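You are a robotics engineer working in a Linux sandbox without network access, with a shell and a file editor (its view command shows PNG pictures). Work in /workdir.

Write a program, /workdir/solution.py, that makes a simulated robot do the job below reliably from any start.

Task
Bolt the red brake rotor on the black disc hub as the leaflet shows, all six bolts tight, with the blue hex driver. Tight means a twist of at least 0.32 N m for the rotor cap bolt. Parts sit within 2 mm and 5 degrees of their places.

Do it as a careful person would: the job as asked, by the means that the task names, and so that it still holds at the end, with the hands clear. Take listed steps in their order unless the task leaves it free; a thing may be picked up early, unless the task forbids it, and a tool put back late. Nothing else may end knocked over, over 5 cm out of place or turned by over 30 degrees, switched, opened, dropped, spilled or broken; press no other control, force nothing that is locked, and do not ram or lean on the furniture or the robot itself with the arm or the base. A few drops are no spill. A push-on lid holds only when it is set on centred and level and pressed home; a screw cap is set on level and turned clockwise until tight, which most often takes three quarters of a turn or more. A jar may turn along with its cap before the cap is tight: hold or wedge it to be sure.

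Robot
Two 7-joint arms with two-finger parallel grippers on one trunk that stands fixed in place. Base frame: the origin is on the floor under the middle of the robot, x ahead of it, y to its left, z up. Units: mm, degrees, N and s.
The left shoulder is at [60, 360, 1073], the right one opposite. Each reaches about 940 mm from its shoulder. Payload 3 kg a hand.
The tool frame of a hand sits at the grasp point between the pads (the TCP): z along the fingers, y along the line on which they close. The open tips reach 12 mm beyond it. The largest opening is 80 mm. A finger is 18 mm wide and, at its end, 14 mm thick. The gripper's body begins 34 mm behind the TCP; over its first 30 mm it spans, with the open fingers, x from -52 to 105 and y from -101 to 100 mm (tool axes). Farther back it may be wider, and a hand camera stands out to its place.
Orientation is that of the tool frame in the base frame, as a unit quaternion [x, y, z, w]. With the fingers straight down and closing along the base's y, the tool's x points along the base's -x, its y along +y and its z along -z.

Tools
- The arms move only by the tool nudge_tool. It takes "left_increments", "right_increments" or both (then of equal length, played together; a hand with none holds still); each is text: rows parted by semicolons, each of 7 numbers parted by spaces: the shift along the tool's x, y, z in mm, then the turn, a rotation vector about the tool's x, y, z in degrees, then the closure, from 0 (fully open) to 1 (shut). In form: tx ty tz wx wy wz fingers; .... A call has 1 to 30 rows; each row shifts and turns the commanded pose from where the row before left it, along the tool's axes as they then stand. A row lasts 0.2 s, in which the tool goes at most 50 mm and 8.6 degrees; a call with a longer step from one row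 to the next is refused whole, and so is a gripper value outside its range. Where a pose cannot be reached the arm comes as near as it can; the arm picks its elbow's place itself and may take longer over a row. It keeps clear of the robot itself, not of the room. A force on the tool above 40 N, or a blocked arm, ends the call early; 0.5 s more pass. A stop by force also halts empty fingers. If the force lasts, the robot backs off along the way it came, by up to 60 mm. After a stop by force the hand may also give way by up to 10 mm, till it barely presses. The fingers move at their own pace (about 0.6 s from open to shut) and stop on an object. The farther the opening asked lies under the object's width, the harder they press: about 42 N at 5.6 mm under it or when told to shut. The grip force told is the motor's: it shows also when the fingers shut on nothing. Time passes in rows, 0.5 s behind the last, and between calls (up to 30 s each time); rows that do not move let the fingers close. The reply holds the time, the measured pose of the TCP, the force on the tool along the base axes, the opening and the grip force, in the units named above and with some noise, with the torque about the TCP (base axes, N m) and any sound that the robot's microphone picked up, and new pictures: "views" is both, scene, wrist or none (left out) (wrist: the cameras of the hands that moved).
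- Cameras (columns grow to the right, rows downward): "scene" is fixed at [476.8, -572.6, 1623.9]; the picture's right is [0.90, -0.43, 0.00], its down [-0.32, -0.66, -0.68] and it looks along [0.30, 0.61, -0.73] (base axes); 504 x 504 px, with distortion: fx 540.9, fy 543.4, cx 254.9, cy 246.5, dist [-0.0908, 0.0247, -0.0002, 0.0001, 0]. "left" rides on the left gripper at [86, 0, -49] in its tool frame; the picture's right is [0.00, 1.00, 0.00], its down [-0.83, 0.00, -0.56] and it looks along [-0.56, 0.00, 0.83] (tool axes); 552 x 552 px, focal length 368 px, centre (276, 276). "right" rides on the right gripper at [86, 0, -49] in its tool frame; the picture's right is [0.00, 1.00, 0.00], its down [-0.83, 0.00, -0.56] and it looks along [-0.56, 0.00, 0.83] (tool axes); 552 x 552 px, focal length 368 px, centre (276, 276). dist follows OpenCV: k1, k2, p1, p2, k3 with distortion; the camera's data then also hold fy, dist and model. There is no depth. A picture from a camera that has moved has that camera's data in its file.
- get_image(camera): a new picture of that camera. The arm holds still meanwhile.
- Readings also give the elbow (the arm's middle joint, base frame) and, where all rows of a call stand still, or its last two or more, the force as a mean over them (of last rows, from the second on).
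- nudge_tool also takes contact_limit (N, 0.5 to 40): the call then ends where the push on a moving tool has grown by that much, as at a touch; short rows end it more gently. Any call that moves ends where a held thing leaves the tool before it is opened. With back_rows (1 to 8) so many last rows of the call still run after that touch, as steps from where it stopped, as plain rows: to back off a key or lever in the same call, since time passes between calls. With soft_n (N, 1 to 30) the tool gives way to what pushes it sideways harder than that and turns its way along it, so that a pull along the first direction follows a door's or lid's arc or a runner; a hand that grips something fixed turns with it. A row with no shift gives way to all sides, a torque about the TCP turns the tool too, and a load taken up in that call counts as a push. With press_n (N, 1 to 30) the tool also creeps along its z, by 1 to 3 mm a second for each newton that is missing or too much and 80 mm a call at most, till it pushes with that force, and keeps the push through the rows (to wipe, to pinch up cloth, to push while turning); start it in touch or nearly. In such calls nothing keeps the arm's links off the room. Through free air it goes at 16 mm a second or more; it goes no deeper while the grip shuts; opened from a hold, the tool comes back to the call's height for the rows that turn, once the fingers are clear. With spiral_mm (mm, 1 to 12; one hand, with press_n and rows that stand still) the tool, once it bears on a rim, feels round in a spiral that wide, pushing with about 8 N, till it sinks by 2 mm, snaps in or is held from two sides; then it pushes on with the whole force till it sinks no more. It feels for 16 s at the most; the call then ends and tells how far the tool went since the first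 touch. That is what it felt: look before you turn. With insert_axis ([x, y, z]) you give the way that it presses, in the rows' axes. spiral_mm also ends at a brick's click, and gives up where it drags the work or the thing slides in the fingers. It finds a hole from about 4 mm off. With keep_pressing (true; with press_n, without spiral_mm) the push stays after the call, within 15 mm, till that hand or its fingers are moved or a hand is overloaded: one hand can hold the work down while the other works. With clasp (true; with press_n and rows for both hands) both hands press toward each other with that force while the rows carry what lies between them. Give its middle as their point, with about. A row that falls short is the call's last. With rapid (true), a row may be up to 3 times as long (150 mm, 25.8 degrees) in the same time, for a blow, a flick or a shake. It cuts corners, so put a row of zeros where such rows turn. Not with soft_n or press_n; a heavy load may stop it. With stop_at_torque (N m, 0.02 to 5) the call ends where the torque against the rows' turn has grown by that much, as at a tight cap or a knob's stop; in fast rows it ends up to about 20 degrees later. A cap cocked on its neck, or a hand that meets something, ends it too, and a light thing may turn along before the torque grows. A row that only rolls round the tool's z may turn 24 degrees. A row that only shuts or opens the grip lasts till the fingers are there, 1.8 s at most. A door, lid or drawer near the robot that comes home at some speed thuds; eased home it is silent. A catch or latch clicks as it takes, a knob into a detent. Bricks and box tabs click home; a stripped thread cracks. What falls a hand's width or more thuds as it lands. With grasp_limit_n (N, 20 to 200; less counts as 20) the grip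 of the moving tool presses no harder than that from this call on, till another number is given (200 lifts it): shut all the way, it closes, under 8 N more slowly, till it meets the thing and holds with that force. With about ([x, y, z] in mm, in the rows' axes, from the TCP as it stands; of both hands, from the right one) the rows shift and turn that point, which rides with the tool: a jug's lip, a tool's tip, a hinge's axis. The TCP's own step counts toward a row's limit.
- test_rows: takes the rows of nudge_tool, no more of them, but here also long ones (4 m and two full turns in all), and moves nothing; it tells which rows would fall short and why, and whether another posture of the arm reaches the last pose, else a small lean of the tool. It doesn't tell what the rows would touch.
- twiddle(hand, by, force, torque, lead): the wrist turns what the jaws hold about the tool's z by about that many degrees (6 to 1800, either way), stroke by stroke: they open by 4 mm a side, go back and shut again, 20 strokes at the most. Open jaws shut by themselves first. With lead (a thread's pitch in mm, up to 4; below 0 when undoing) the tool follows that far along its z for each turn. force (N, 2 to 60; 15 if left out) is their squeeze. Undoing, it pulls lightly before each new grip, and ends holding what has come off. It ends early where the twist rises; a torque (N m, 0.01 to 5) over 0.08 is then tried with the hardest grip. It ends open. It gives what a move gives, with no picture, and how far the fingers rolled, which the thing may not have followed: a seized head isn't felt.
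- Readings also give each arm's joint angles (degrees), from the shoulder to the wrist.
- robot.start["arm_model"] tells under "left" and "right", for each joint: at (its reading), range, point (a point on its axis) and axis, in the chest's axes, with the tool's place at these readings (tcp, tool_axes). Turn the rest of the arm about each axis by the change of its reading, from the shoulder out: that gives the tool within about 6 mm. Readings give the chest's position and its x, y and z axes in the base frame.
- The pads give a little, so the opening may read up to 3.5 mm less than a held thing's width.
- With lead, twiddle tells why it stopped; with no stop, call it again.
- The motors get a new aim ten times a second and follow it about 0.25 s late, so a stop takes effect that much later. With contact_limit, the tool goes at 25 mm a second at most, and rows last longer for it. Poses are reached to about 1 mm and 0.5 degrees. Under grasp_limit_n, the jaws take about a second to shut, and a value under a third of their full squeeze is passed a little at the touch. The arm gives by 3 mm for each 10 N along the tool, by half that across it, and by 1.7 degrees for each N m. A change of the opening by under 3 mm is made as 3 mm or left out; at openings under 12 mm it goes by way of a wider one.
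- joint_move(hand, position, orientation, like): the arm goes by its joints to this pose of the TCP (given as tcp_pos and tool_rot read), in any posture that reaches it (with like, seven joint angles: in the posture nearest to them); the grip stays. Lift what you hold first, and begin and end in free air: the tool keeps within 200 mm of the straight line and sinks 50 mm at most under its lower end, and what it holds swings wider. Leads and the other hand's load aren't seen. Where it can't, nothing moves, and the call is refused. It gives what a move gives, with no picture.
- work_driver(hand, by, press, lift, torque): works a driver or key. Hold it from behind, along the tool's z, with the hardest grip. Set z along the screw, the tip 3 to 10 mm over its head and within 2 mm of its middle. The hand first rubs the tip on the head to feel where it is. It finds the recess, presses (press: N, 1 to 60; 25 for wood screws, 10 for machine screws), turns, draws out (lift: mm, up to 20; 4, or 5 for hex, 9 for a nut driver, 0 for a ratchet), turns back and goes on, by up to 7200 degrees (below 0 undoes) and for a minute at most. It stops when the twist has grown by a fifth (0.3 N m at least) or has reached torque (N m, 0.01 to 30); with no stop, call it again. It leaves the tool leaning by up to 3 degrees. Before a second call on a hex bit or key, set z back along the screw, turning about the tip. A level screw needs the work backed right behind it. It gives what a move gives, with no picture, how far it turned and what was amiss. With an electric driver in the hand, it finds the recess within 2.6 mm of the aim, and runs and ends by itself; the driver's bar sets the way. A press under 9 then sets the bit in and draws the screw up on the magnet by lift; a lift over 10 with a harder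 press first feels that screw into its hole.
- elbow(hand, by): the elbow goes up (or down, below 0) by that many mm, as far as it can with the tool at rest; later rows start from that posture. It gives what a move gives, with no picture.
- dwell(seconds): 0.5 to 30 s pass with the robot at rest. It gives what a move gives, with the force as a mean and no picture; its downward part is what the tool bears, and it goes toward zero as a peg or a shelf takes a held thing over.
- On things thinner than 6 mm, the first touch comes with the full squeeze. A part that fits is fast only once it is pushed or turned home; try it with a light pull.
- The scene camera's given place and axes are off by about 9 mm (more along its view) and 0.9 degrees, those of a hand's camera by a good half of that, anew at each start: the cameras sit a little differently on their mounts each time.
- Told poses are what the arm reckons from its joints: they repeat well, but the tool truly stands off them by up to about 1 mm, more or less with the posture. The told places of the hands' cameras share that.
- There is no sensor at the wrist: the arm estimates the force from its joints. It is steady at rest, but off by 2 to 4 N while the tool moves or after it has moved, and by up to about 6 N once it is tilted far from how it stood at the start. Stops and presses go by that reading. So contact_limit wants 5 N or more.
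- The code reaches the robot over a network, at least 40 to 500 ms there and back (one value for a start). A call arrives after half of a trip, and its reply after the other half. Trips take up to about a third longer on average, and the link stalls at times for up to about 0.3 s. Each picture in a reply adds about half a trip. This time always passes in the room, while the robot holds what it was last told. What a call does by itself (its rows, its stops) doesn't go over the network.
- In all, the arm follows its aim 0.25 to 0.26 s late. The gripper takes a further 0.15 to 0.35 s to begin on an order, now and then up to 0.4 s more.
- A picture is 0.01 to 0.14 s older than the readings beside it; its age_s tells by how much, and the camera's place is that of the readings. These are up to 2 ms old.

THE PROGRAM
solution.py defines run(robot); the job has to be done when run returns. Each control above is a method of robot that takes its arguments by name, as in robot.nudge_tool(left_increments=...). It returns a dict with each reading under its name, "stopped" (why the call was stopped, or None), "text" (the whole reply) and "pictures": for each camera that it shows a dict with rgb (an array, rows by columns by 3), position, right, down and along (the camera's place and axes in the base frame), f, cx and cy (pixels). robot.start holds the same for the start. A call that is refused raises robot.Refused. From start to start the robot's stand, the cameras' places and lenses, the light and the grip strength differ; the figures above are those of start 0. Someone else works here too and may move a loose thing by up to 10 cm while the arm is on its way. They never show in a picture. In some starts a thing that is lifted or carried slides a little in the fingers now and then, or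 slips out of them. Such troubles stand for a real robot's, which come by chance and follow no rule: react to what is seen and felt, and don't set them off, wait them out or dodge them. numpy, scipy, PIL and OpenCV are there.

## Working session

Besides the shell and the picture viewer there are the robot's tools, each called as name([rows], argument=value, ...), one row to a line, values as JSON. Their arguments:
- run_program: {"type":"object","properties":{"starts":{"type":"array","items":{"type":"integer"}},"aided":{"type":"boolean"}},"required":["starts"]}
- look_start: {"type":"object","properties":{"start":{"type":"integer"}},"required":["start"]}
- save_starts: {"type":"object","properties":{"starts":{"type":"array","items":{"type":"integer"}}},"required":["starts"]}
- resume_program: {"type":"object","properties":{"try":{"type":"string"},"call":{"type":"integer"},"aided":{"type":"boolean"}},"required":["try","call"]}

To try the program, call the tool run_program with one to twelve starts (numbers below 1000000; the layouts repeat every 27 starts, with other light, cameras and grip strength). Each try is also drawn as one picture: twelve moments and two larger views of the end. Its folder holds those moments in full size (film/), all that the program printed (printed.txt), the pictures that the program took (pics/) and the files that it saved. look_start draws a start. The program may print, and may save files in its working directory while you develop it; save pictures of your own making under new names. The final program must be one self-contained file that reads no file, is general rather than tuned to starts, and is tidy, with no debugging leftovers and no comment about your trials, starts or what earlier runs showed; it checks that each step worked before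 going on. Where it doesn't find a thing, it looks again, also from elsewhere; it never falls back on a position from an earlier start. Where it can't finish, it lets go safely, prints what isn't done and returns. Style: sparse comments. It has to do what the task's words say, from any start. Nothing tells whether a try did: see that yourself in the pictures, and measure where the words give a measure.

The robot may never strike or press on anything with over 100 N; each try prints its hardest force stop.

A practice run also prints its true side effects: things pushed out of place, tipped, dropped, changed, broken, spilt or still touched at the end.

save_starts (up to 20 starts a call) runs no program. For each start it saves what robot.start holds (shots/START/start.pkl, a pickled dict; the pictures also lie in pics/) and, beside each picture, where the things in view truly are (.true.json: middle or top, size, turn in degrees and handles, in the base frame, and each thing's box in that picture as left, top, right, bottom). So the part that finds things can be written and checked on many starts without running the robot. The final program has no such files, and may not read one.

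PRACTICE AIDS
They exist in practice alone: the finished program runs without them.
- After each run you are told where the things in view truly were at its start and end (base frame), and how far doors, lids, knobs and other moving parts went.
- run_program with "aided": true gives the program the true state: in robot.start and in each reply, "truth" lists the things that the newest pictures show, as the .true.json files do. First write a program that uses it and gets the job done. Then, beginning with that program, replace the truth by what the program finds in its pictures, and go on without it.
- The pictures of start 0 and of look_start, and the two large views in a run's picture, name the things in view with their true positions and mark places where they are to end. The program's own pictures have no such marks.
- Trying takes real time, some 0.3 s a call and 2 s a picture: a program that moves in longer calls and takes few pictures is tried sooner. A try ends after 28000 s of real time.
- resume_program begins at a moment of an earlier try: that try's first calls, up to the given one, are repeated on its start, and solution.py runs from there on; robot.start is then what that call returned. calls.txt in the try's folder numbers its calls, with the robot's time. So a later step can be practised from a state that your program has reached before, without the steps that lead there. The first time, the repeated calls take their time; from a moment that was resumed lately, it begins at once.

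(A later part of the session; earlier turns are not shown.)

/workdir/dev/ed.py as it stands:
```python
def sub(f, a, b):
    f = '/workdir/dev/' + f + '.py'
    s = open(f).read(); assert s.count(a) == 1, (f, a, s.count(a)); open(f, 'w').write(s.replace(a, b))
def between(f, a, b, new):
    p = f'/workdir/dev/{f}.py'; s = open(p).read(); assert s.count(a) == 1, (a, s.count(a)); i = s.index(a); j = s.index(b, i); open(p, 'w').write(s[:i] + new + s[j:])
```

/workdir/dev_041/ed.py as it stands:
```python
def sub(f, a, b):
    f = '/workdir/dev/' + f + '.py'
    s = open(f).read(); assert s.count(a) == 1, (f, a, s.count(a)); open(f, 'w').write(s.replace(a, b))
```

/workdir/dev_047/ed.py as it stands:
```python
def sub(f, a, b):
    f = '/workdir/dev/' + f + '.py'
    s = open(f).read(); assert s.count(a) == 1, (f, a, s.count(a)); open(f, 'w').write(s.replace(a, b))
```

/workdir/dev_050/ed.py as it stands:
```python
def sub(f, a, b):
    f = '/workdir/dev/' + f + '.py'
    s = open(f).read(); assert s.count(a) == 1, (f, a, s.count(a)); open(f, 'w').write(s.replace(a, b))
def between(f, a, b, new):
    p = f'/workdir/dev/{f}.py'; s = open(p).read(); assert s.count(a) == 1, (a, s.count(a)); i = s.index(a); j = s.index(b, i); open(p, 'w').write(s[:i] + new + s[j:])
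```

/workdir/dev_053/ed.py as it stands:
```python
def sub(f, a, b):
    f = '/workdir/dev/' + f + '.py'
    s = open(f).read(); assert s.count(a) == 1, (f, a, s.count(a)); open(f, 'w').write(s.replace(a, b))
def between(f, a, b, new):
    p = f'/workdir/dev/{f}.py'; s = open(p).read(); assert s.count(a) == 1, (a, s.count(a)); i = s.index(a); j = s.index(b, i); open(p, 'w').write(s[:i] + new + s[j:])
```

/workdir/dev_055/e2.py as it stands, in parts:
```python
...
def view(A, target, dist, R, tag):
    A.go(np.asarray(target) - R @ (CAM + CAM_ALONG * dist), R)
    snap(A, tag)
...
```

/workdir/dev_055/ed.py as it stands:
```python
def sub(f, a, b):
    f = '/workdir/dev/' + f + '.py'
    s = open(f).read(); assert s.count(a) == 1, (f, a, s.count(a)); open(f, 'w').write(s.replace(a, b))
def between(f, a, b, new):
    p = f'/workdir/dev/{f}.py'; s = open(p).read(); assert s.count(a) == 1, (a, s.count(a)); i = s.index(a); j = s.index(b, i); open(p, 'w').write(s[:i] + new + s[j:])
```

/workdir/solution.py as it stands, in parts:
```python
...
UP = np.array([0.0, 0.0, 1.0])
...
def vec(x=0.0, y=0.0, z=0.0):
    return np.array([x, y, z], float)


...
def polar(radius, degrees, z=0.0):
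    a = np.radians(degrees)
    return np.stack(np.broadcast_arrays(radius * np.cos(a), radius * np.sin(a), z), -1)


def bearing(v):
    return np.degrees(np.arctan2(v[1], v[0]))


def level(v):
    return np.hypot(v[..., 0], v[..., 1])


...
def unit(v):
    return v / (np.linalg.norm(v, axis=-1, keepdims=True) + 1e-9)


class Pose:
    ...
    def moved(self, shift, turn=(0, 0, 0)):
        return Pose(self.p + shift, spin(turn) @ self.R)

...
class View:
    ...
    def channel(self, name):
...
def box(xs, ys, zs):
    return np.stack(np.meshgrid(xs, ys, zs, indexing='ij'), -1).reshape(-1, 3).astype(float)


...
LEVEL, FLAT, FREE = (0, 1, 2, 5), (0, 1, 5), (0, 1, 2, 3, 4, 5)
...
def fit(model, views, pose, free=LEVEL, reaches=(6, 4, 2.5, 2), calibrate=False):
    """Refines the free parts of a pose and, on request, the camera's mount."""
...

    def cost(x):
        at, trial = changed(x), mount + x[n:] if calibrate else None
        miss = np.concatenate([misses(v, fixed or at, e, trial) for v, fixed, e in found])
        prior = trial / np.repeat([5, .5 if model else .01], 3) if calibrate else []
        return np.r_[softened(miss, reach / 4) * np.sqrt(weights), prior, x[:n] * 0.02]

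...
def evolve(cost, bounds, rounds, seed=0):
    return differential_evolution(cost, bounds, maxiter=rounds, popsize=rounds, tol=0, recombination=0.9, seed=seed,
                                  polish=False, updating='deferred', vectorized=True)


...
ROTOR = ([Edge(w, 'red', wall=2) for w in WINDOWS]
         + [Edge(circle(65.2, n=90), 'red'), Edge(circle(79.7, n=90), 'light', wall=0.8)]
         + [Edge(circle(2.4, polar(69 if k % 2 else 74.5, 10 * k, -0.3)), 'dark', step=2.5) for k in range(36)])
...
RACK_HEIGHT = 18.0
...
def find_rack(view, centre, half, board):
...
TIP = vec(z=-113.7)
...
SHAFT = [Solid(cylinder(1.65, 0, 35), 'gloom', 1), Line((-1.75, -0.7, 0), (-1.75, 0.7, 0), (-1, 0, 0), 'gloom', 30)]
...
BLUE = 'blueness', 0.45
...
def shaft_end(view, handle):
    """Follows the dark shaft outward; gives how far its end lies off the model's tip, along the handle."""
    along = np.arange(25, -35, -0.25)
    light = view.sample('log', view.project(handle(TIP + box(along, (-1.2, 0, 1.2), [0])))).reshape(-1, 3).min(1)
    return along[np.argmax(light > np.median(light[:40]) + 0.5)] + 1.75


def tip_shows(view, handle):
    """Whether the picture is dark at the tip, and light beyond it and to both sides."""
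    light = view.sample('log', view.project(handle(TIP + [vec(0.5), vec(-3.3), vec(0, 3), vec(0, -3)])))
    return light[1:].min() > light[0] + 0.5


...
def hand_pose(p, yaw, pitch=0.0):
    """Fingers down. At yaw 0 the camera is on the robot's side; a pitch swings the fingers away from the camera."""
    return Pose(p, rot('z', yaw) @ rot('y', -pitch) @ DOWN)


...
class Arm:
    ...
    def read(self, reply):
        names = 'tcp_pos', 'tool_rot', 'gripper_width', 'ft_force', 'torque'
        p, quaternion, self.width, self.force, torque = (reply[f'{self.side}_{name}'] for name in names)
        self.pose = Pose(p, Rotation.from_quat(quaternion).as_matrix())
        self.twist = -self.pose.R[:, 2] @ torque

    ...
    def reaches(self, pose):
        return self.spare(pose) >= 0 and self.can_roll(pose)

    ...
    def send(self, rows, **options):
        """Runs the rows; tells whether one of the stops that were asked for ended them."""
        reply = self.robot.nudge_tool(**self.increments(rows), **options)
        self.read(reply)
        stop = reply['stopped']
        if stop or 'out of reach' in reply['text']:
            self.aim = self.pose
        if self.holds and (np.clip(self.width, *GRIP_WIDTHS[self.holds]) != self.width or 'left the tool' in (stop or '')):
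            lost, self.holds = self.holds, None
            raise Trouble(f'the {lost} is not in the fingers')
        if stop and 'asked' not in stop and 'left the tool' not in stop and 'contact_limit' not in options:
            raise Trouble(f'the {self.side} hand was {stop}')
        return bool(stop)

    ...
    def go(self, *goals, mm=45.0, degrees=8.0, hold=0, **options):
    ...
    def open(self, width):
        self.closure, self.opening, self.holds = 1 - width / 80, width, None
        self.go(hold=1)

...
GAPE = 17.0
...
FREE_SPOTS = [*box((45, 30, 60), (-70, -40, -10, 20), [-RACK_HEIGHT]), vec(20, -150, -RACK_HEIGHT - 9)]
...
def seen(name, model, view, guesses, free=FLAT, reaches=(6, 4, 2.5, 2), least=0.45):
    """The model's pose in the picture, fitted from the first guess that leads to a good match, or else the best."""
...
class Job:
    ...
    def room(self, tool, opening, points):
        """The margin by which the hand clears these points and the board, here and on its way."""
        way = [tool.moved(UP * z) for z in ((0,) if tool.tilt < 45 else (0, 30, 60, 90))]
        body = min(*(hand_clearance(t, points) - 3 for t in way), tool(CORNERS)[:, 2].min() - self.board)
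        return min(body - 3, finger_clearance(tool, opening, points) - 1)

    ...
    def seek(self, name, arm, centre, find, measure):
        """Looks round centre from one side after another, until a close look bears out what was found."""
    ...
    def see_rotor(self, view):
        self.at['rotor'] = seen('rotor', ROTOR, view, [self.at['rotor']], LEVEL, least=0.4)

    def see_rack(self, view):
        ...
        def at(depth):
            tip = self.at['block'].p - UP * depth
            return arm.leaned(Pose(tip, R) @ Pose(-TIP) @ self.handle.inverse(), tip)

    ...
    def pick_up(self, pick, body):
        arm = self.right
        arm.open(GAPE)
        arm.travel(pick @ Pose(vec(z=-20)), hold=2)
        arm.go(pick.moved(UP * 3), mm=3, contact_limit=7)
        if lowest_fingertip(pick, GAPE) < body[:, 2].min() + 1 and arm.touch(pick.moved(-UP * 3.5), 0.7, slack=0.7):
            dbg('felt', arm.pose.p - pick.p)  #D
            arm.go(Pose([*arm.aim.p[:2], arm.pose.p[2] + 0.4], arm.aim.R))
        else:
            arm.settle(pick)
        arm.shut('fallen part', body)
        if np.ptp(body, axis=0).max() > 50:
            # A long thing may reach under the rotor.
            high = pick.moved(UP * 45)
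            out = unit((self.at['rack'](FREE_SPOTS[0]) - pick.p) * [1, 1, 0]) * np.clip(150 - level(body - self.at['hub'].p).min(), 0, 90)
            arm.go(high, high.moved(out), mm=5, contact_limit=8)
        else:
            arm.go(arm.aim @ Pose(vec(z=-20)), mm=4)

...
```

```bash
cd /workdir; cat runs/05[56]_start*/trace.txt | grep "seen rotor" | grep "t0.00>" | awk '{for(i=1;i<=NF;i++) if($i=="moved") print $(i-1)}' | sort -n | awk '{a[NR]=$1} END{print NR; for(i=1;i<=25;i++) printf "%s ", a[i]; print ""; print a[int(NR*.05)], a[int(NR*.25)], a[int(NR*.5)]}'; awk 'length>120{print FILENAME": "FNR": "$0}' dev/{a_head,b_vis,c_parts,d_arm,e_job}.py | grep -v '#D$'
```

```text
488
0.52 0.53 0.53 0.53 0.54 0.54 0.54 0.54 0.55 0.55 0.55 0.56 0.56 0.56 0.56 0.56 0.57 0.57 0.57 0.57 0.57 0.57 0.58 0.58 0.58 
0.58 0.64 0.72
dev/c_parts.py: 74:                         + [(vec(side * (4 if z > 1.5 else 2.35), 0, z), UP) for side in (1, -1) for z in np.arange(-5.3, 6)])
dev/c_parts.py: 89:             a, b = (cv2.remap(view.channel('colour'), np.float32(uv + k * across), None, cv2.INTER_LINEAR) for k in (1, -1))
dev/c_parts.py: 91:             hidden = np.any([(abs(q[..., 2]) < 6.5) & (level(q) < np.where(q[..., 2] > 1.5, 3.9, 2.05)) for q in rays], 0)
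dev/c_parts.py: 97:     found = min((evolve(cost, [(-5, 5)] * 3 + [np.radians(tilts), (0, 360)], 32, seed) for seed, tilts in enumerate(rests)),
dev/c_parts.py: 125: DRIVER_SKETCH = [(box((-36, -18, 0, 18, 36), (-6, 6), (-7, 7)), BLUE, True), (box([0], [0], range(-24, -9, 3)), BLUE, True),
dev/d_arm.py: 95:         return {f'{self.side}_increments': '; '.join(' '.join(f'{v:.4f}' for v in (*row, self.closure)) for row in rows)}
dev/d_arm.py: 104:         if self.holds and (np.clip(self.width, *GRIP_WIDTHS[self.holds]) != self.width or 'left the tool' in (stop or '')):
dev/e_job.py: 32: BOARD_EDGE = np.vstack([box([-70], range(-110, 450, 5), [-RACK_HEIGHT]), box(range(-70, 170, 5), [-110], [-RACK_HEIGHT])])
dev/e_job.py: 33: SHOVES = list(product((0, 12, -12, 25, -25), (0, 3, -3), range(0, 360, 90), (0, 8, 15, 22, 28), (15, -15, 27, -27, 39, -39)))
dev/e_job.py: 144:         sides = (filter(serves, ((p, distance + d, roll, pitch) for d in (0, 60, 120) for pitch in (0, 20))) for roll in range(-100, 190, 10))
dev/e_job.py: 182:         return self.seek('rack', self.right, centre, lambda views, at: find_rack(views[-1], at, 220, self.board), measure)
dev/e_job.py: 202:         """Looks for glints on the board and the rotor that are none of the known bolts, then closely at the brightest."""
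dev/e_job.py: 425:                      for pick, room in rooms.items() if room > least for place, skew in places.items() if arm.reaches(place)}
dev/e_job.py: 530:             tips = [fit(SHAFT, [view], handle @ Pose(TIP + vec(x)), (0, 1), (4, 2)) for x in (0, shaft_end(view, handle))]
dev/e_job.py: 532:             kept, swung = (match(HANDLE, [view], fit(HANDLE, [view], p, free)) + 0.2 * tip_shows(view, p) for p in poses)
dev/e_job.py: 588:         """A picture leaves the driver's depth in the fingers vague, so its tip is set on the rotor between two bolts."""
dev/e_job.py: 705:                 poses = [place] + [hand_pose(place.p, heading + kind.turn + rolled, kind.pitch) for rolled in (0, 20, -20)]
dev/e_job.py: 732:             return x > -55 and abs(y + 110) > 15 and cdist(np.linspace(middle, middle + push)[:, :2], low[:, :2]).min(initial=9) > 3
dev/e_job.py: 738:         pushes = filter(is_free, (polar(length, rack.yaw + way) for length in (25, 55, 100) for way in range(0, 360, 15)))
dev/e_job.py: 767:             out = unit((self.at['rack'](FREE_SPOTS[0]) - pick.p) * [1, 1, 0]) * np.clip(150 - level(body - self.at['hub'].p).min(), 0, 90)
```

```bash
cd /workdir; python3 - <<'EOF'
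exec(open('/workdir/dev/ed.py').read())
sub('c_parts', """                        + [(vec(side * (4 if z > 1.5 else 2.35), 0, z), UP) for side in (1, -1) for z in np.arange(-5.3, 6)])""",
"""                        + [(vec(side * (4 if z > 1.5 else 2.35), 0, z), UP)
                           for side in (1, -1) for z in np.arange(-5.3, 6)])""")
sub('c_parts', """            a, b = (cv2.remap(view.channel('colour'), np.float32(uv + k * across), None, cv2.INTER_LINEAR) for k in (1, -1))
            rays = (points + step * eye for step in (0.5, 2, 4, 7))
            hidden = np.any([(abs(q[..., 2]) < 6.5) & (level(q) < np.where(q[..., 2] > 1.5, 3.9, 2.05)) for q in rays], 0)
""", """            a, b = (cv2.remap(view.channel('colour'), np.float32(uv + k * across), None, cv2.INTER_LINEAR)
                    for k in (1, -1))
            hidden = np.any([inside(points + step * eye) for step in (0.5, 2, 4, 7)], 0)
""")
sub('c_parts', """    def cost(x):
        centres, axes, score""", """    def inside(q):
        return (abs(q[..., 2]) < 6.5) & (level(q) < np.where(q[..., 2] > 1.5, 3.9, 2.05))

    def cost(x):
        centres, axes, score""")
sub('c_parts', """    found = min((evolve(cost, [(-5, 5)] * 3 + [np.radians(tilts), (0, 360)], 32, seed) for seed, tilts in enumerate(rests)),
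                key=lambda result: result.fun)
""", """    fits = (evolve(cost, [(-5, 5)] * 3 + [np.radians(tilts), (0, 360)], 32, seed) for seed, tilts in enumerate(rests))
    found = min(fits, key=lambda result: result.fun)
""")
sub('c_parts', """BLUE, True), (box([0], [0], range(-24, -9, 3)), BLUE, True),""", """BLUE, True),
                 (box([0], [0], range(-24, -9, 3)), BLUE, True),""")
sub('d_arm', """        return {f'{self.side}_increments': '; '.join(' '.join(f'{v:.4f}' for v in (*row, self.closure)) for row in rows)}
""", """        texts = (' '.join(f'{v:.4f}' for v in (*row, self.closure)) for row in rows)
        return {f'{self.side}_increments': '; '.join(texts)}
""")
sub('d_arm', """        stop = reply['stopped']
""", """        stop = reply['stopped'] or ''
""")
sub('d_arm', """'left the tool' in (stop or '')):""", """'left the tool' in stop):""")
sub('e_job', """BOARD_EDGE = np.vstack([box([-70], range(-110, 450, 5), [-RACK_HEIGHT]), box(range(-70, 170, 5), [-110], [-RACK_HEIGHT])])
SHOVES = list(product((0, 12, -12, 25, -25), (0, 3, -3), range(0, 360, 90), (0, 8, 15, 22, 28), (15, -15, 27, -27, 39, -39)))
""", """SHOVES = list(product((0, 12, -12, 25, -25), (0, 3, -3), range(0, 360, 90), (0, 8, 15, 22, 28),
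                      (15, -15, 27, -27, 39, -39)))
# The board's edge, and places to lay a thing down on the board or the table, in the rack's frame.
BOARD_EDGE = np.vstack([box([-70], range(-110, 450, 5), [0]), box(range(-70, 170, 5), [-110], [0])]) - UP * RACK_HEIGHT
""")
sub('e_job', """        sides = (filter(serves, ((p, distance + d, roll, pitch) for d in (0, 60, 120) for pitch in (0, 20))) for roll in range(-100, 190, 10))
""", """        sides = (filter(serves, ((p, distance + d, roll, pitch) for d in (0, 60, 120) for pitch in (0, 20)))
                 for roll in range(-100, 190, 10))
""")
sub('e_job', """        return self.seek('rack', self.right, centre, lambda views, at: find_rack(views[-1], at, 220, self.board), measure)
""", """        return self.seek('rack', self.right, centre,
                         lambda views, at: find_rack(views[-1], at, 220, self.board), measure)
""")
sub('e_job', "Looks for glints on the board and the rotor that are none of the known bolts, then closely at the brightest.", "Looks on the board and the rotor for glints that are no known bolt, then closely at the brightest.")
sub('e_job', """                     for pick, room in rooms.items() if room > least for place, skew in places.items() if arm.reaches(place)}
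""", """                     for pick, room in rooms.items() if room > least
                     for place, skew in places.items() if arm.reaches(place)}
""")
sub('e_job', """            tips = [fit(SHAFT, [view], handle @ Pose(TIP + vec(x)), (0, 1), (4, 2)) for x in (0, shaft_end(view, handle))]
""", """            ends = (handle @ Pose(TIP + vec(x)) for x in (0, shaft_end(view, handle)))
            tips = [fit(SHAFT, [view], end, (0, 1), (4, 2)) for end in ends]
""")
sub('e_job', """0.2 * tip_shows(view, p) for p in poses)""", """0.2 * tip_shows(view, p)
                           for p in poses)""")
sub('e_job', "A picture leaves the driver's depth in the fingers vague, so its tip is set on the rotor between two bolts.", "A picture leaves the driver's depth in the fingers vague, so its tip feels the rotor between two bolts.")
sub('e_job', """                poses = [place] + [hand_pose(place.p, heading + kind.turn + rolled, kind.pitch) for rolled in (0, 20, -20)]
                if (all(self.right.reaches(p) and self.room(p, GAPE, others) > 4 for p in poses)
""", """                again = [hand_pose(place.p, heading + kind.turn + rolled, kind.pitch) for rolled in (0, 20, -20)]
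                if (all(self.right.reaches(p) and self.room(p, GAPE, others) > 4 for p in (place, *again))
""")
sub('e_job', """            return x > -55 and abs(y + 110) > 15 and cdist(np.linspace(middle, middle + push)[:, :2], low[:, :2]).min(initial=9) > 3
""", """            track = np.linspace(middle, middle + push)
            return x > -55 and abs(y + 110) > 15 and cdist(track[:, :2], low[:, :2]).min(initial=9) > 3
""")
sub('e_job', """        pushes = filter(is_free, (polar(length, rack.yaw + way) for length in (25, 55, 100) for way in range(0, 360, 15)))
        for push in sorted(pushes, key=merit, reverse=True):
""", """        pushes = (polar(length, rack.yaw + way) for length in (25, 55, 100) for way in range(0, 360, 15))
        for push in sorted(filter(is_free, pushes), key=merit, reverse=True):
""")
sub('e_job', """            high = pick.moved(UP * 45)
            out = unit((self.at['rack'](FREE_SPOTS[0]) - pick.p) * [1, 1, 0]) * np.clip(150 - level(body - self.at['hub'].p).min(), 0, 90)
            arm.go(high, high.moved(out), mm=5, contact_limit=8)
""", """            high, way = pick.moved(UP * 45), bearing(self.at['rack'](FREE_SPOTS[0]) - pick.p)
            distance = np.clip(150 - level(body - self.at['hub'].p).min(), 0, 90)
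            arm.go(high, high.moved(polar(distance, way)), mm=5, contact_limit=8)
""")
sub('e_job', """        self.at['rotor'] = seen('rotor', ROTOR, view, [self.at['rotor']], LEVEL, least=0.4)
""", """        turned = [self.at['rotor'].moved(0, UP * angle) for angle in (0, -3, 3, -6, 6)]
        self.at['rotor'] = seen('rotor', ROTOR, view, turned, LEVEL, least=0.42)
""")
EOF
./build.sh; awk 'length>120{print FILENAME": "FNR": "$0}' dev/{a_head,b_vis,c_parts,d_arm,e_job}.py | grep -v '#D$'; python3 -m pyflakes solution.py 2>&1 | head
```

```text
1718 solution.py
python3.13: No module named pyflakes
```

run_program(starts=[212,213,214,215,216,217,218,219,220,221,222,223], aided=false)

```text
start 212: the program ran to its end; ended at 1325 s after 632 calls; force stops 0; side effects: none; picture: runs/059_start212/film.png
truly, at the start (base frame, mm): red brake rotor middle [810.0, 140.0, 838.0], turned -70.0 degrees; rotor cap bolt middle [740.0, -130.0, 825.0], turned -90.0 degrees; rotor cap bolt middle [740.0, -158.0, 825.0], turned -90.0 degrees; rotor cap bolt middle [740.0, -186.0, 825.0], turned -90.0 degrees; rotor cap bolt middle [740.0, -214.0, 825.0], turned -90.0 degrees; rotor cap bolt middle [740.0, -242.0, 825.0], turned -90.0 degrees; rotor cap bolt middle [740.0, -270.0, 825.0], turned -90.0 degrees; blue hex driver middle [850.0, -220.0, 871.0], turned -90.0 degrees; green star driver middle [780.0, 429.0, 806.0], turned -90.0 degrees; rotor job board middle [790.0, -30.0, 824.0], turned -90.0 degrees; black disc hub middle [835.0, -30.0, 877.0], turned -90.0 degrees
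truly, at the end (base frame, mm): red brake rotor middle [705.0, 1.0, 931.0], turned -91.0 degrees; rotor cap bolt middle [685.0, -9.0, 931.0], turned 9.0 degrees; rotor cap bolt middle [723.0, -12.0, 931.0], turned -58.0 degrees; rotor cap bolt middle [707.0, 22.0, 931.0], turned -109.0 degrees; rotor cap bolt middle [687.0, 13.0, 931.0], turned -78.0 degrees; rotor cap bolt middle [725.0, 10.0, 931.0], turned -69.0 degrees; rotor cap bolt middle [704.0, -21.0, 931.0], turned -13.0 degrees
Done: the rotor is on the hub and its six bolts are tight.

start 213: the program ran to its end; ended at 1483 s after 742 calls; force stops 0; side effects: none; picture: runs/059_start213/film.png
truly, at the start (base frame, mm): red brake rotor middle [760.0, 190.0, 838.0], turned -70.0 degrees; rotor cap bolt middle [690.0, -80.0, 825.0], turned -90.0 degrees; rotor cap bolt middle [690.0, -108.0, 825.0], turned -90.0 degrees; rotor cap bolt middle [690.0, -136.0, 825.0], turned -90.0 degrees; rotor cap bolt middle [690.0, -164.0, 825.0], turned -90.0 degrees; rotor cap bolt middle [690.0, -192.0, 825.0], turned -90.0 degrees; rotor cap bolt middle [690.0, -220.0, 825.0], turned -90.0 degrees; blue hex driver middle [800.0, -170.0, 871.0], turned -90.0 degrees; rotor job board middle [740.0, 20.0, 824.0], turned -90.0 degrees; black disc hub middle [785.0, 20.0, 877.0], turned -90.0 degrees; green star driver middle [730.0, 479.0, 806.0], turned -90.0 degrees; rotor leaflet middle [960.0, -230.0, 933.0], turned -90.0 degrees
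truly, at the end (base frame, mm): red brake rotor middle [652.0, 48.0, 931.0], turned -93.0 degrees; rotor cap bolt middle [632.0, 38.0, 931.0], turned 0.0 degrees; rotor cap bolt middle [670.0, 35.0, 931.0], turned -66.0 degrees; rotor cap bolt middle [654.0, 70.0, 931.0], turned -115.0 degrees; rotor cap bolt middle [634.0, 60.0, 931.0], turned -74.0 degrees; rotor cap bolt middle [672.0, 57.0, 931.0], turned -65.0 degrees; rotor cap bolt middle [651.0, 26.0, 931.0], turned -15.0 degrees
tighten: the driver has slid in the fingers
at call 174 293.1
Done: the rotor is on the hub and its six bolts are tight.

start 214: the program ran to its end; ended at 1277 s after 734 calls; force stops 0; side effects: none; picture: runs/059_start214/film.png
truly, at the start (base frame, mm): red brake rotor middle [810.0, 140.0, 838.0], turned -70.0 degrees; rotor cap bolt middle [740.0, -130.0, 825.0], turned -90.0 degrees; rotor cap bolt middle [740.0, -158.0, 825.0], turned -90.0 degrees; rotor cap bolt middle [740.0, -186.0, 825.0], turned -90.0 degrees; rotor cap bolt middle [740.0, -214.0, 825.0], turned -90.0 degrees; rotor cap bolt middle [740.0, -242.0, 825.0], turned -90.0 degrees; rotor cap bolt middle [740.0, -270.0, 825.0], turned -90.0 degrees; blue hex driver middle [850.0, -220.0, 871.0], turned -90.0 degrees
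truly, at the end (base frame, mm): red brake rotor middle [702.0, -2.0, 931.0], turned -77.0 degrees; rotor cap bolt middle [740.0, -130.0, 825.0], turned -90.0 degrees; rotor cap bolt middle [740.0, -158.0, 825.0], turned -90.0 degrees; rotor cap bolt middle [740.0, -186.0, 825.0], turned -90.0 degrees; rotor cap bolt middle [740.0, -214.0, 825.0], turned -90.0 degrees; rotor cap bolt middle [719.0, 13.0, 931.0], turned -59.0 degrees; rotor cap bolt middle [710.0, -24.0, 935.0], turned -141.0 degrees
start_bolt: the bolt is not where it should be
at call 145 252.6
recover_bolt: there is no room for the hand where the part has fallen
at call 198 341.5
recover_bolt: there is no room for the hand where the part has fallen
at call 251 433.5
recover_bolt: there is no room for the hand where the part has fallen
at call 304 525.2
recover_bolt: there is no room for the hand where the part has fallen
at call 357 617.6
recover_bolt: there is no room for the hand where the part has fallen
at call 410 710.2
recover_bolt: there is no room for the hand where the part has fallen
at call 463 803.0
recover_bolt: there is no room for the hand where the part has fallen
at call 516 895.5
recover_bolt: there is no room for the hand where the part has fallen
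at call 569 987.9
recover_bolt: there is no room for the hand where the part has fallen
at call 622 1080.0
recover_bolt: there is no room for the hand where the part has fallen
at call 675 1172.5
recover_bolt: there is no room for the hand where the part has fallen
at call 728 1264.9
Not done: 1 of the 6 bolts are in and 0 are tight.

start 215: the program ran to its end; ended at 3780 s after 1935 calls; force stops 4, the hardest at 40 N; side effects: none; picture: runs/059_start215/film.png
truly, at the start (base frame, mm): red brake rotor middle [760.0, 190.0, 838.0], turned -70.0 degrees; rotor cap bolt middle [690.0, -80.0, 825.0], turned -90.0 degrees; rotor cap bolt middle [690.0, -108.0, 825.0], turned -90.0 degrees; rotor cap bolt middle [690.0, -136.0, 825.0], turned -90.0 degrees; rotor cap bolt middle [690.0, -164.0, 825.0], turned -90.0 degrees; rotor cap bolt middle [690.0, -192.0, 825.0], turned -90.0 degrees; rotor cap bolt middle [690.0, -220.0, 825.0], turned -90.0 degrees; black disc hub middle [785.0, 20.0, 877.0], turned -90.0 degrees; blue hex driver middle [800.0, -170.0, 871.0], turned -90.0 degrees; rotor job board middle [740.0, 20.0, 824.0], turned -90.0 degrees; green star driver middle [730.0, 479.0, 806.0], turned -90.0 degrees
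truly, at the end (base frame, mm): red brake rotor middle [651.0, 49.0, 931.0], turned -92.0 degrees; rotor cap bolt middle [631.0, 40.0, 931.0], turned 3.0 degrees; rotor cap bolt middle [669.0, 37.0, 931.0], turned -61.0 degrees; rotor cap bolt middle [671.0, 59.0, 931.0], turned -70.0 degrees; rotor cap bolt middle [649.0, 27.0, 931.0], turned 1.0 degrees
truly, parts that move: four millimetre key turns from 0 (shut) to 180 (open) degrees: -0 at the start, -0 to -0 on the way, -0 at the end; mountain bike axle turns from 0 (shut) to 360 (open) degrees: -0 at the start, -0 to -0 on the way, -0 at the end; five millimetre key turns from 0 (shut) to 180 (open) degrees: -0 at the start, -0 to -0 on the way, -0 at the end; thinnest hex key turns from 0 (shut) to 180 (open) degrees: -0 at the start, -0 to -0 on the way, -0 at the end; cross-head key turns from 0 (shut) to 180 (open) degrees: -0 at the start, -0 to -0 on the way, -0 at the end
take_driver: the driver is not in the fingers
at call 172 292.2
return_driver: the driver is not in the fingers
at call 665 1324.1
recover_driver: the fallen part is not in the fingers
at call 785 1556.5
recover_driver: the driver was not found
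at call 1172 2317.1
recover_driver: the fallen part is not in the fingers
at call 1320 2596.5
recover_driver: the right hand was stopped in row 1 (right hand): the force on the tool passed its limit at 40 N (the readings are from after the stop); the commanded pose is now the measured one
at call 1391 2751.2
recover_driver: the right hand was stopped in row 1 (right hand): the force on the tool passed its limit at 40 N (the readings are from after the stop); the commanded pose is now the measured one
at call 1439 2834.2
recover_driver: the right hand was stopped in row 1 (right hand): the force on the tool passed its limit at 40 N (the readings are from after the stop); the commanded pose is now the measured one
at call 1487 2916.2
recover_driver: the right hand was stopped in row 1 (right hand): the force on the tool passed its limit at 40 N (the readings are from after the stop); the commanded pose is now the measured one
at call 1535 2998.5
The six bolts are tight, but the driver may not be back in its block.

start 216: the program ran to its end; ended at 1302 s after 573 calls; force stops 0; side effects: none; picture: runs/059_start216/film.png
truly, at the start (base frame, mm): red brake rotor middle [760.0, 240.0, 838.0], turned -70.0 degrees; rotor cap bolt middle [690.0, -30.0, 825.0], turned -90.0 degrees; rotor cap bolt middle [690.0, -58.0, 825.0], turned -90.0 degrees; rotor cap bolt middle [690.0, -86.0, 825.0], turned -90.0 degrees; rotor cap bolt middle [690.0, -114.0, 825.0], turned -90.0 degrees; rotor cap bolt middle [690.0, -142.0, 825.0], turned -90.0 degrees; rotor cap bolt middle [690.0, -170.0, 825.0], turned -90.0 degrees; blue hex driver middle [800.0, -120.0, 871.0], turned -90.0 degrees; green star driver middle [730.0, 529.0, 806.0], turned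 -90.0 degrees; rotor job board middle [740.0, 70.0, 824.0], turned -90.0 degrees; black disc hub middle [785.0, 70.0, 877.0], turned -90.0 degrees; rotor leaflet middle [960.0, -180.0, 933.0], turned -90.0 degrees
truly, at the end (base frame, mm): red brake rotor middle [651.0, 96.0, 931.0], turned -92.0 degrees; rotor cap bolt middle [632.0, 87.0, 931.0], turned 52.0 degrees; rotor cap bolt middle [670.0, 84.0, 931.0], turned -57.0 degrees; rotor cap bolt middle [633.0, 109.0, 931.0], turned -71.0 degrees; rotor cap bolt middle [671.0, 106.0, 931.0], turned -76.0 degrees; rotor cap bolt middle [650.0, 74.0, 931.0], turned -11.0 degrees
truly, parts that move: mountain bike axle turns from 0 (shut) to 360 (open) degrees: -0 at the start, -0 to -0 on the way, -0 at the end
Done: the rotor is on the hub and its six bolts are tight.

start 217: the program ran to its end; ended at 1164 s after 545 calls; force stops 0; side effects: none; picture: runs/059_start217/film.png
truly, at the start (base frame, mm): red brake rotor middle [660.0, 190.0, 838.0], turned -70.0 degrees; rotor cap bolt middle [590.0, -80.0, 825.0], turned -90.0 degrees; rotor cap bolt middle [590.0, -108.0, 825.0], turned -90.0 degrees; rotor cap bolt middle [590.0, -136.0, 825.0], turned -90.0 degrees; rotor cap bolt middle [590.0, -164.0, 825.0], turned -90.0 degrees; rotor cap bolt middle [590.0, -192.0, 825.0], turned -90.0 degrees; rotor cap bolt middle [590.0, -220.0, 825.0], turned -90.0 degrees; blue hex driver middle [700.0, -170.0, 871.0], turned -90.0 degrees; black disc hub middle [685.0, 20.0, 877.0], turned -90.0 degrees; rotor job board middle [640.0, 20.0, 824.0], turned -90.0 degrees; rotor leaflet middle [860.0, -230.0, 933.0], turned -90.0 degrees; green star driver middle [630.0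, 479.0, 806.0], turned -90.0 degrees
truly, at the end (base frame, mm): red brake rotor middle [687.0, 20.0, 931.0], turned -92.0 degrees; rotor cap bolt middle [667.0, 11.0, 931.0], turned -71.0 degrees; rotor cap bolt middle [705.0, 8.0, 931.0], turned -126.0 degrees; rotor cap bolt middle [689.0, 42.0, 931.0], turned -13.0 degrees; rotor cap bolt middle [669.0, 33.0, 931.0], turned -83.0 degrees; rotor cap bolt middle [707.0, 30.0, 931.0], turned -70.0 degrees; rotor cap bolt middle [685.0, -2.0, 931.0], turned -10.0 degrees; green star driver middle [630.0, 479.0, 806.0], turned -90.0 degrees; blue hex driver middle [702.0, -171.0, 871.0], turned -90.0 degrees
Done: the rotor is on the hub and its six bolts are tight.

start 218: the program ran to its end; ended at 1338 s after 596 calls; force stops 0; side effects: none; picture: runs/059_start218/film.png
truly, at the start (base frame, mm): red brake rotor middle [710.0, 190.0, 838.0], turned -70.0 degrees; rotor cap bolt middle [640.0, -80.0, 825.0], turned -90.0 degrees; rotor cap bolt middle [640.0, -108.0, 825.0], turned -90.0 degrees; rotor cap bolt middle [640.0, -136.0, 825.0], turned -90.0 degrees; rotor cap bolt middle [640.0, -164.0, 825.0], turned -90.0 degrees; rotor cap bolt middle [640.0, -192.0, 825.0], turned -90.0 degrees; rotor cap bolt middle [640.0, -220.0, 825.0], turned -90.0 degrees; blue hex driver middle [750.0, -170.0, 871.0], turned -90.0 degrees; black disc hub middle [735.0, 20.0, 877.0], turned -90.0 degrees; rotor job board middle [690.0, 20.0, 824.0], turned -90.0 degrees; rotor leaflet middle [910.0, -230.0, 933.0], turned -90.0 degrees; green star driver middle [680.0, 479.0, 806.0], turned -90.0 degrees
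truly, at the end (base frame, mm): red brake rotor middle [700.0, 36.0, 931.0], turned -90.0 degrees; rotor cap bolt middle [701.0, 58.0, 931.0], turned 64.0 degrees; rotor cap bolt middle [681.0, 48.0, 931.0], turned -73.0 degrees; rotor cap bolt middle [719.0, 46.0, 931.0], turned -73.0 degrees; rotor cap bolt middle [698.0, 14.0, 931.0], turned -1.0 degrees; green star driver middle [680.0, 479.0, 806.0], turned -90.0 degrees
truly, parts that move: mountain bike axle turns from 0 (shut) to 360 (open) degrees: -0 at the start, -0 to -0 on the way, -0 at the end
Done: the rotor is on the hub and its six bolts are tight.

start 219: the program ran to its end; ended at 1337 s after 926 calls; force stops 0; side effects: none; picture: runs/059_start219/film.png
truly, at the start (base frame, mm): red brake rotor middle [710.0, 140.0, 838.0], turned -70.0 degrees; rotor cap bolt middle [640.0, -130.0, 825.0], turned -90.0 degrees; rotor cap bolt middle [640.0, -158.0, 825.0], turned -90.0 degrees; rotor cap bolt middle [640.0, -186.0, 825.0], turned -90.0 degrees; rotor cap bolt middle [640.0, -214.0, 825.0], turned -90.0 degrees; rotor cap bolt middle [640.0, -242.0, 825.0], turned -90.0 degrees; rotor cap bolt middle [640.0, -270.0, 825.0], turned -90.0 degrees; blue hex driver middle [750.0, -220.0, 871.0], turned -90.0 degrees; rotor job board middle [690.0, -30.0, 824.0], turned -90.0 degrees; black disc hub middle [735.0, -30.0, 877.0], turned -90.0 degrees
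truly, at the end (base frame, mm): red brake rotor middle [736.0, -30.0, 931.0], turned -90.0 degrees; rotor cap bolt middle [640.0, -130.0, 825.0], turned -90.0 degrees; rotor cap bolt middle [640.0, -158.0, 825.0], turned -90.0 degrees; rotor cap bolt middle [621.0, -333.0, 803.0], turned 138.0 degrees; rotor cap bolt middle [718.0, -18.0, 931.0], turned -113.0 degrees; rotor cap bolt middle [756.0, -20.0, 931.0], turned -72.0 degrees; rotor cap bolt middle [735.0, -52.0, 931.0], turned -8.0 degrees; blue hex driver middle [750.0, -220.0, 871.0], turned -90.0 degrees; black disc hub middle [736.0, -30.0, 877.0], turned -90.0 degrees; rotor job board middle [690.0, -30.0, 824.0], turned -90.0 degrees; rotor leaflet middle [910.0, -280.0, 933.0], turned -90.0 degrees; green star driver middle [680.0, 429.0, 806.0], turned -90.0 degrees
truly, parts that move: mountain bike axle turns from 0 (shut) to 360 (open) degrees: -0 at the start, -0 to -0 on the way, -0 at the end
start_bolt: the bolt is not in the fingers
at call 318 667.3
recover_bolt: the fallen part is not in the fingers
at call 422 910.6
survey: the rotor was not found
at call 440 924.6
survey: the rotor was not found
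at call 458 937.3
survey: the rotor was not found
at call 476 950.3
recover_bolt: there is no room for the hand where the part has fallen
at call 558 1013.4
survey: out of the right arm's reach
at call 610 1058.4
recover_bolt: there is no room for the hand where the part has fallen
at call 672 1103.3
survey: out of the right arm's reach
at call 704 1131.9
survey: out of the right arm's reach
at call 766 1180.3
survey: out of the right arm's reach
at call 852 1250.3
recover_driver: there is no room for the hand where the part has fallen
at call 920 1302.2
Not done: 3 of the 6 bolts are in and 3 are tight.

start 220: the program ran to its end; ended at 1345 s after 613 calls; force stops 0; side effects: none; picture: runs/059_start220/film.png
truly, at the start (base frame, mm): red brake rotor middle [810.0, 140.0, 838.0], turned -70.0 degrees; rotor cap bolt middle [740.0, -130.0, 825.0], turned -90.0 degrees; rotor cap bolt middle [740.0, -158.0, 825.0], turned -90.0 degrees; rotor cap bolt middle [740.0, -186.0, 825.0], turned -90.0 degrees; rotor cap bolt middle [740.0, -214.0, 825.0], turned -90.0 degrees; rotor cap bolt middle [740.0, -242.0, 825.0], turned -90.0 degrees; rotor cap bolt middle [740.0, -270.0, 825.0], turned -90.0 degrees; blue hex driver middle [850.0, -220.0, 871.0], turned -90.0 degrees; rotor job board middle [790.0, -30.0, 824.0], turned -90.0 degrees; rotor leaflet middle [1010.0, -280.0, 933.0], turned -90.0 degrees
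truly, at the end (base frame, mm): red brake rotor middle [702.0, -1.0, 931.0], turned -92.0 degrees; rotor cap bolt middle [683.0, -10.0, 931.0], turned -7.0 degrees; rotor cap bolt middle [721.0, -13.0, 931.0], turned -63.0 degrees; rotor cap bolt middle [705.0, 21.0, 931.0], turned -125.0 degrees; rotor cap bolt middle [685.0, 12.0, 931.0], turned -70.0 degrees; rotor cap bolt middle [723.0, 9.0, 931.0], turned -72.0 degrees; rotor cap bolt middle [701.0, -23.0, 931.0], turned -12.0 degrees
Done: the rotor is on the hub and its six bolts are tight.

start 221: the program ran to its end; ended at 1522 s after 600 calls; force stops 0; side effects: none; picture: runs/059_start221/film.png
truly, at the start (base frame, mm): red brake rotor middle [760.0, 190.0, 838.0], turned -70.0 degrees; rotor cap bolt middle [690.0, -80.0, 825.0], turned -90.0 degrees; rotor cap bolt middle [690.0, -108.0, 825.0], turned -90.0 degrees; rotor cap bolt middle [690.0, -136.0, 825.0], turned -90.0 degrees; rotor cap bolt middle [690.0, -164.0, 825.0], turned -90.0 degrees; rotor cap bolt middle [690.0, -192.0, 825.0], turned -90.0 degrees; rotor cap bolt middle [690.0, -220.0, 825.0], turned -90.0 degrees; black disc hub middle [785.0, 20.0, 877.0], turned -90.0 degrees; rotor job board middle [740.0, 20.0, 824.0], turned -90.0 degrees; green star driver middle [730.0, 479.0, 806.0], turned -90.0 degrees; blue hex driver middle [800.0, -170.0, 871.0], turned -90.0 degrees
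truly, at the end (base frame, mm): red brake rotor middle [651.0, 45.0, 931.0], turned -89.0 degrees; rotor cap bolt middle [632.0, 35.0, 931.0], turned 16.0 degrees; rotor cap bolt middle [670.0, 33.0, 931.0], turned -62.0 degrees; rotor cap bolt middle [671.0, 55.0, 931.0], turned -64.0 degrees; rotor cap bolt middle [650.0, 23.0, 931.0], turned -4.0 degrees
Done: the rotor is on the hub and its six bolts are tight.

start 222: the program ran to its end; ended at 1284 s after 623 calls; force stops 0; side effects: none; picture: runs/059_start222/film.png
truly, at the start (base frame, mm): red brake rotor middle [760.0, 240.0, 838.0], turned -70.0 degrees; rotor cap bolt middle [690.0, -30.0, 825.0], turned -90.0 degrees; rotor cap bolt middle [690.0, -58.0, 825.0], turned -90.0 degrees; rotor cap bolt middle [690.0, -86.0, 825.0], turned -90.0 degrees; rotor cap bolt middle [690.0, -114.0, 825.0], turned -90.0 degrees; rotor cap bolt middle [690.0, -142.0, 825.0], turned -90.0 degrees; rotor cap bolt middle [690.0, -170.0, 825.0], turned -90.0 degrees; blue hex driver middle [800.0, -120.0, 871.0], turned -90.0 degrees; rotor job board middle [740.0, 70.0, 824.0], turned -90.0 degrees; black disc hub middle [785.0, 70.0, 877.0], turned -90.0 degrees; rotor leaflet middle [960.0, -180.0, 933.0], turned -90.0 degrees; green star driver middle [730.0, 529.0, 806.0], turned -90.0 degrees
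truly, at the end (base frame, mm): red brake rotor middle [654.0, 97.0, 931.0], turned -90.0 degrees; rotor cap bolt middle [635.0, 87.0, 931.0], turned 21.0 degrees; rotor cap bolt middle [673.0, 85.0, 931.0], turned -65.0 degrees; rotor cap bolt middle [674.0, 107.0, 931.0], turned -42.0 degrees; rotor cap bolt middle [653.0, 75.0, 931.0], turned -5.0 degrees
Done: the rotor is on the hub and its six bolts are tight.

start 223: the program ran to its end; ended at 1330 s after 575 calls; force stops 0; side effects: none; picture: runs/059_start223/film.png
truly, at the start (base frame, mm): red brake rotor middle [660.0, 190.0, 838.0], turned -70.0 degrees; rotor cap bolt middle [590.0, -80.0, 825.0], turned -90.0 degrees; rotor cap bolt middle [590.0, -108.0, 825.0], turned -90.0 degrees; rotor cap bolt middle [590.0, -136.0, 825.0], turned -90.0 degrees; rotor cap bolt middle [590.0, -164.0, 825.0], turned -90.0 degrees; rotor cap bolt middle [590.0, -192.0, 825.0], turned -90.0 degrees; rotor cap bolt middle [590.0, -220.0, 825.0], turned -90.0 degrees; blue hex driver middle [700.0, -170.0, 871.0], turned -90.0 degrees; black disc hub middle [685.0, 20.0, 877.0], turned -90.0 degrees; rotor job board middle [640.0, 20.0, 824.0], turned -90.0 degrees; rotor leaflet middle [860.0, -230.0, 933.0], turned -90.0 degrees; green star driver middle [630.0, 479.0, 806.0], turned -90.0 degrees
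truly, at the end (base frame, mm): red brake rotor middle [686.0, 21.0, 931.0], turned -92.0 degrees; rotor cap bolt middle [666.0, 12.0, 931.0], turned 74.0 degrees; rotor cap bolt middle [704.0, 8.0, 931.0], turned -130.0 degrees; rotor cap bolt middle [688.0, 43.0, 931.0], turned -13.0 degrees; rotor cap bolt middle [668.0, 34.0, 931.0], turned -116.0 degrees; rotor cap bolt middle [706.0, 30.0, 931.0], turned -74.0 degrees; rotor cap bolt middle [684.0, -1.0, 931.0], turned -9.0 degrees; green star driver middle [630.0, 479.0, 806.0], turned -90.0 degrees; blue hex driver middle [700.0, -169.0, 871.0], turned -90.0 degrees
Done: the rotor is on the hub and its six bolts are tight.
```

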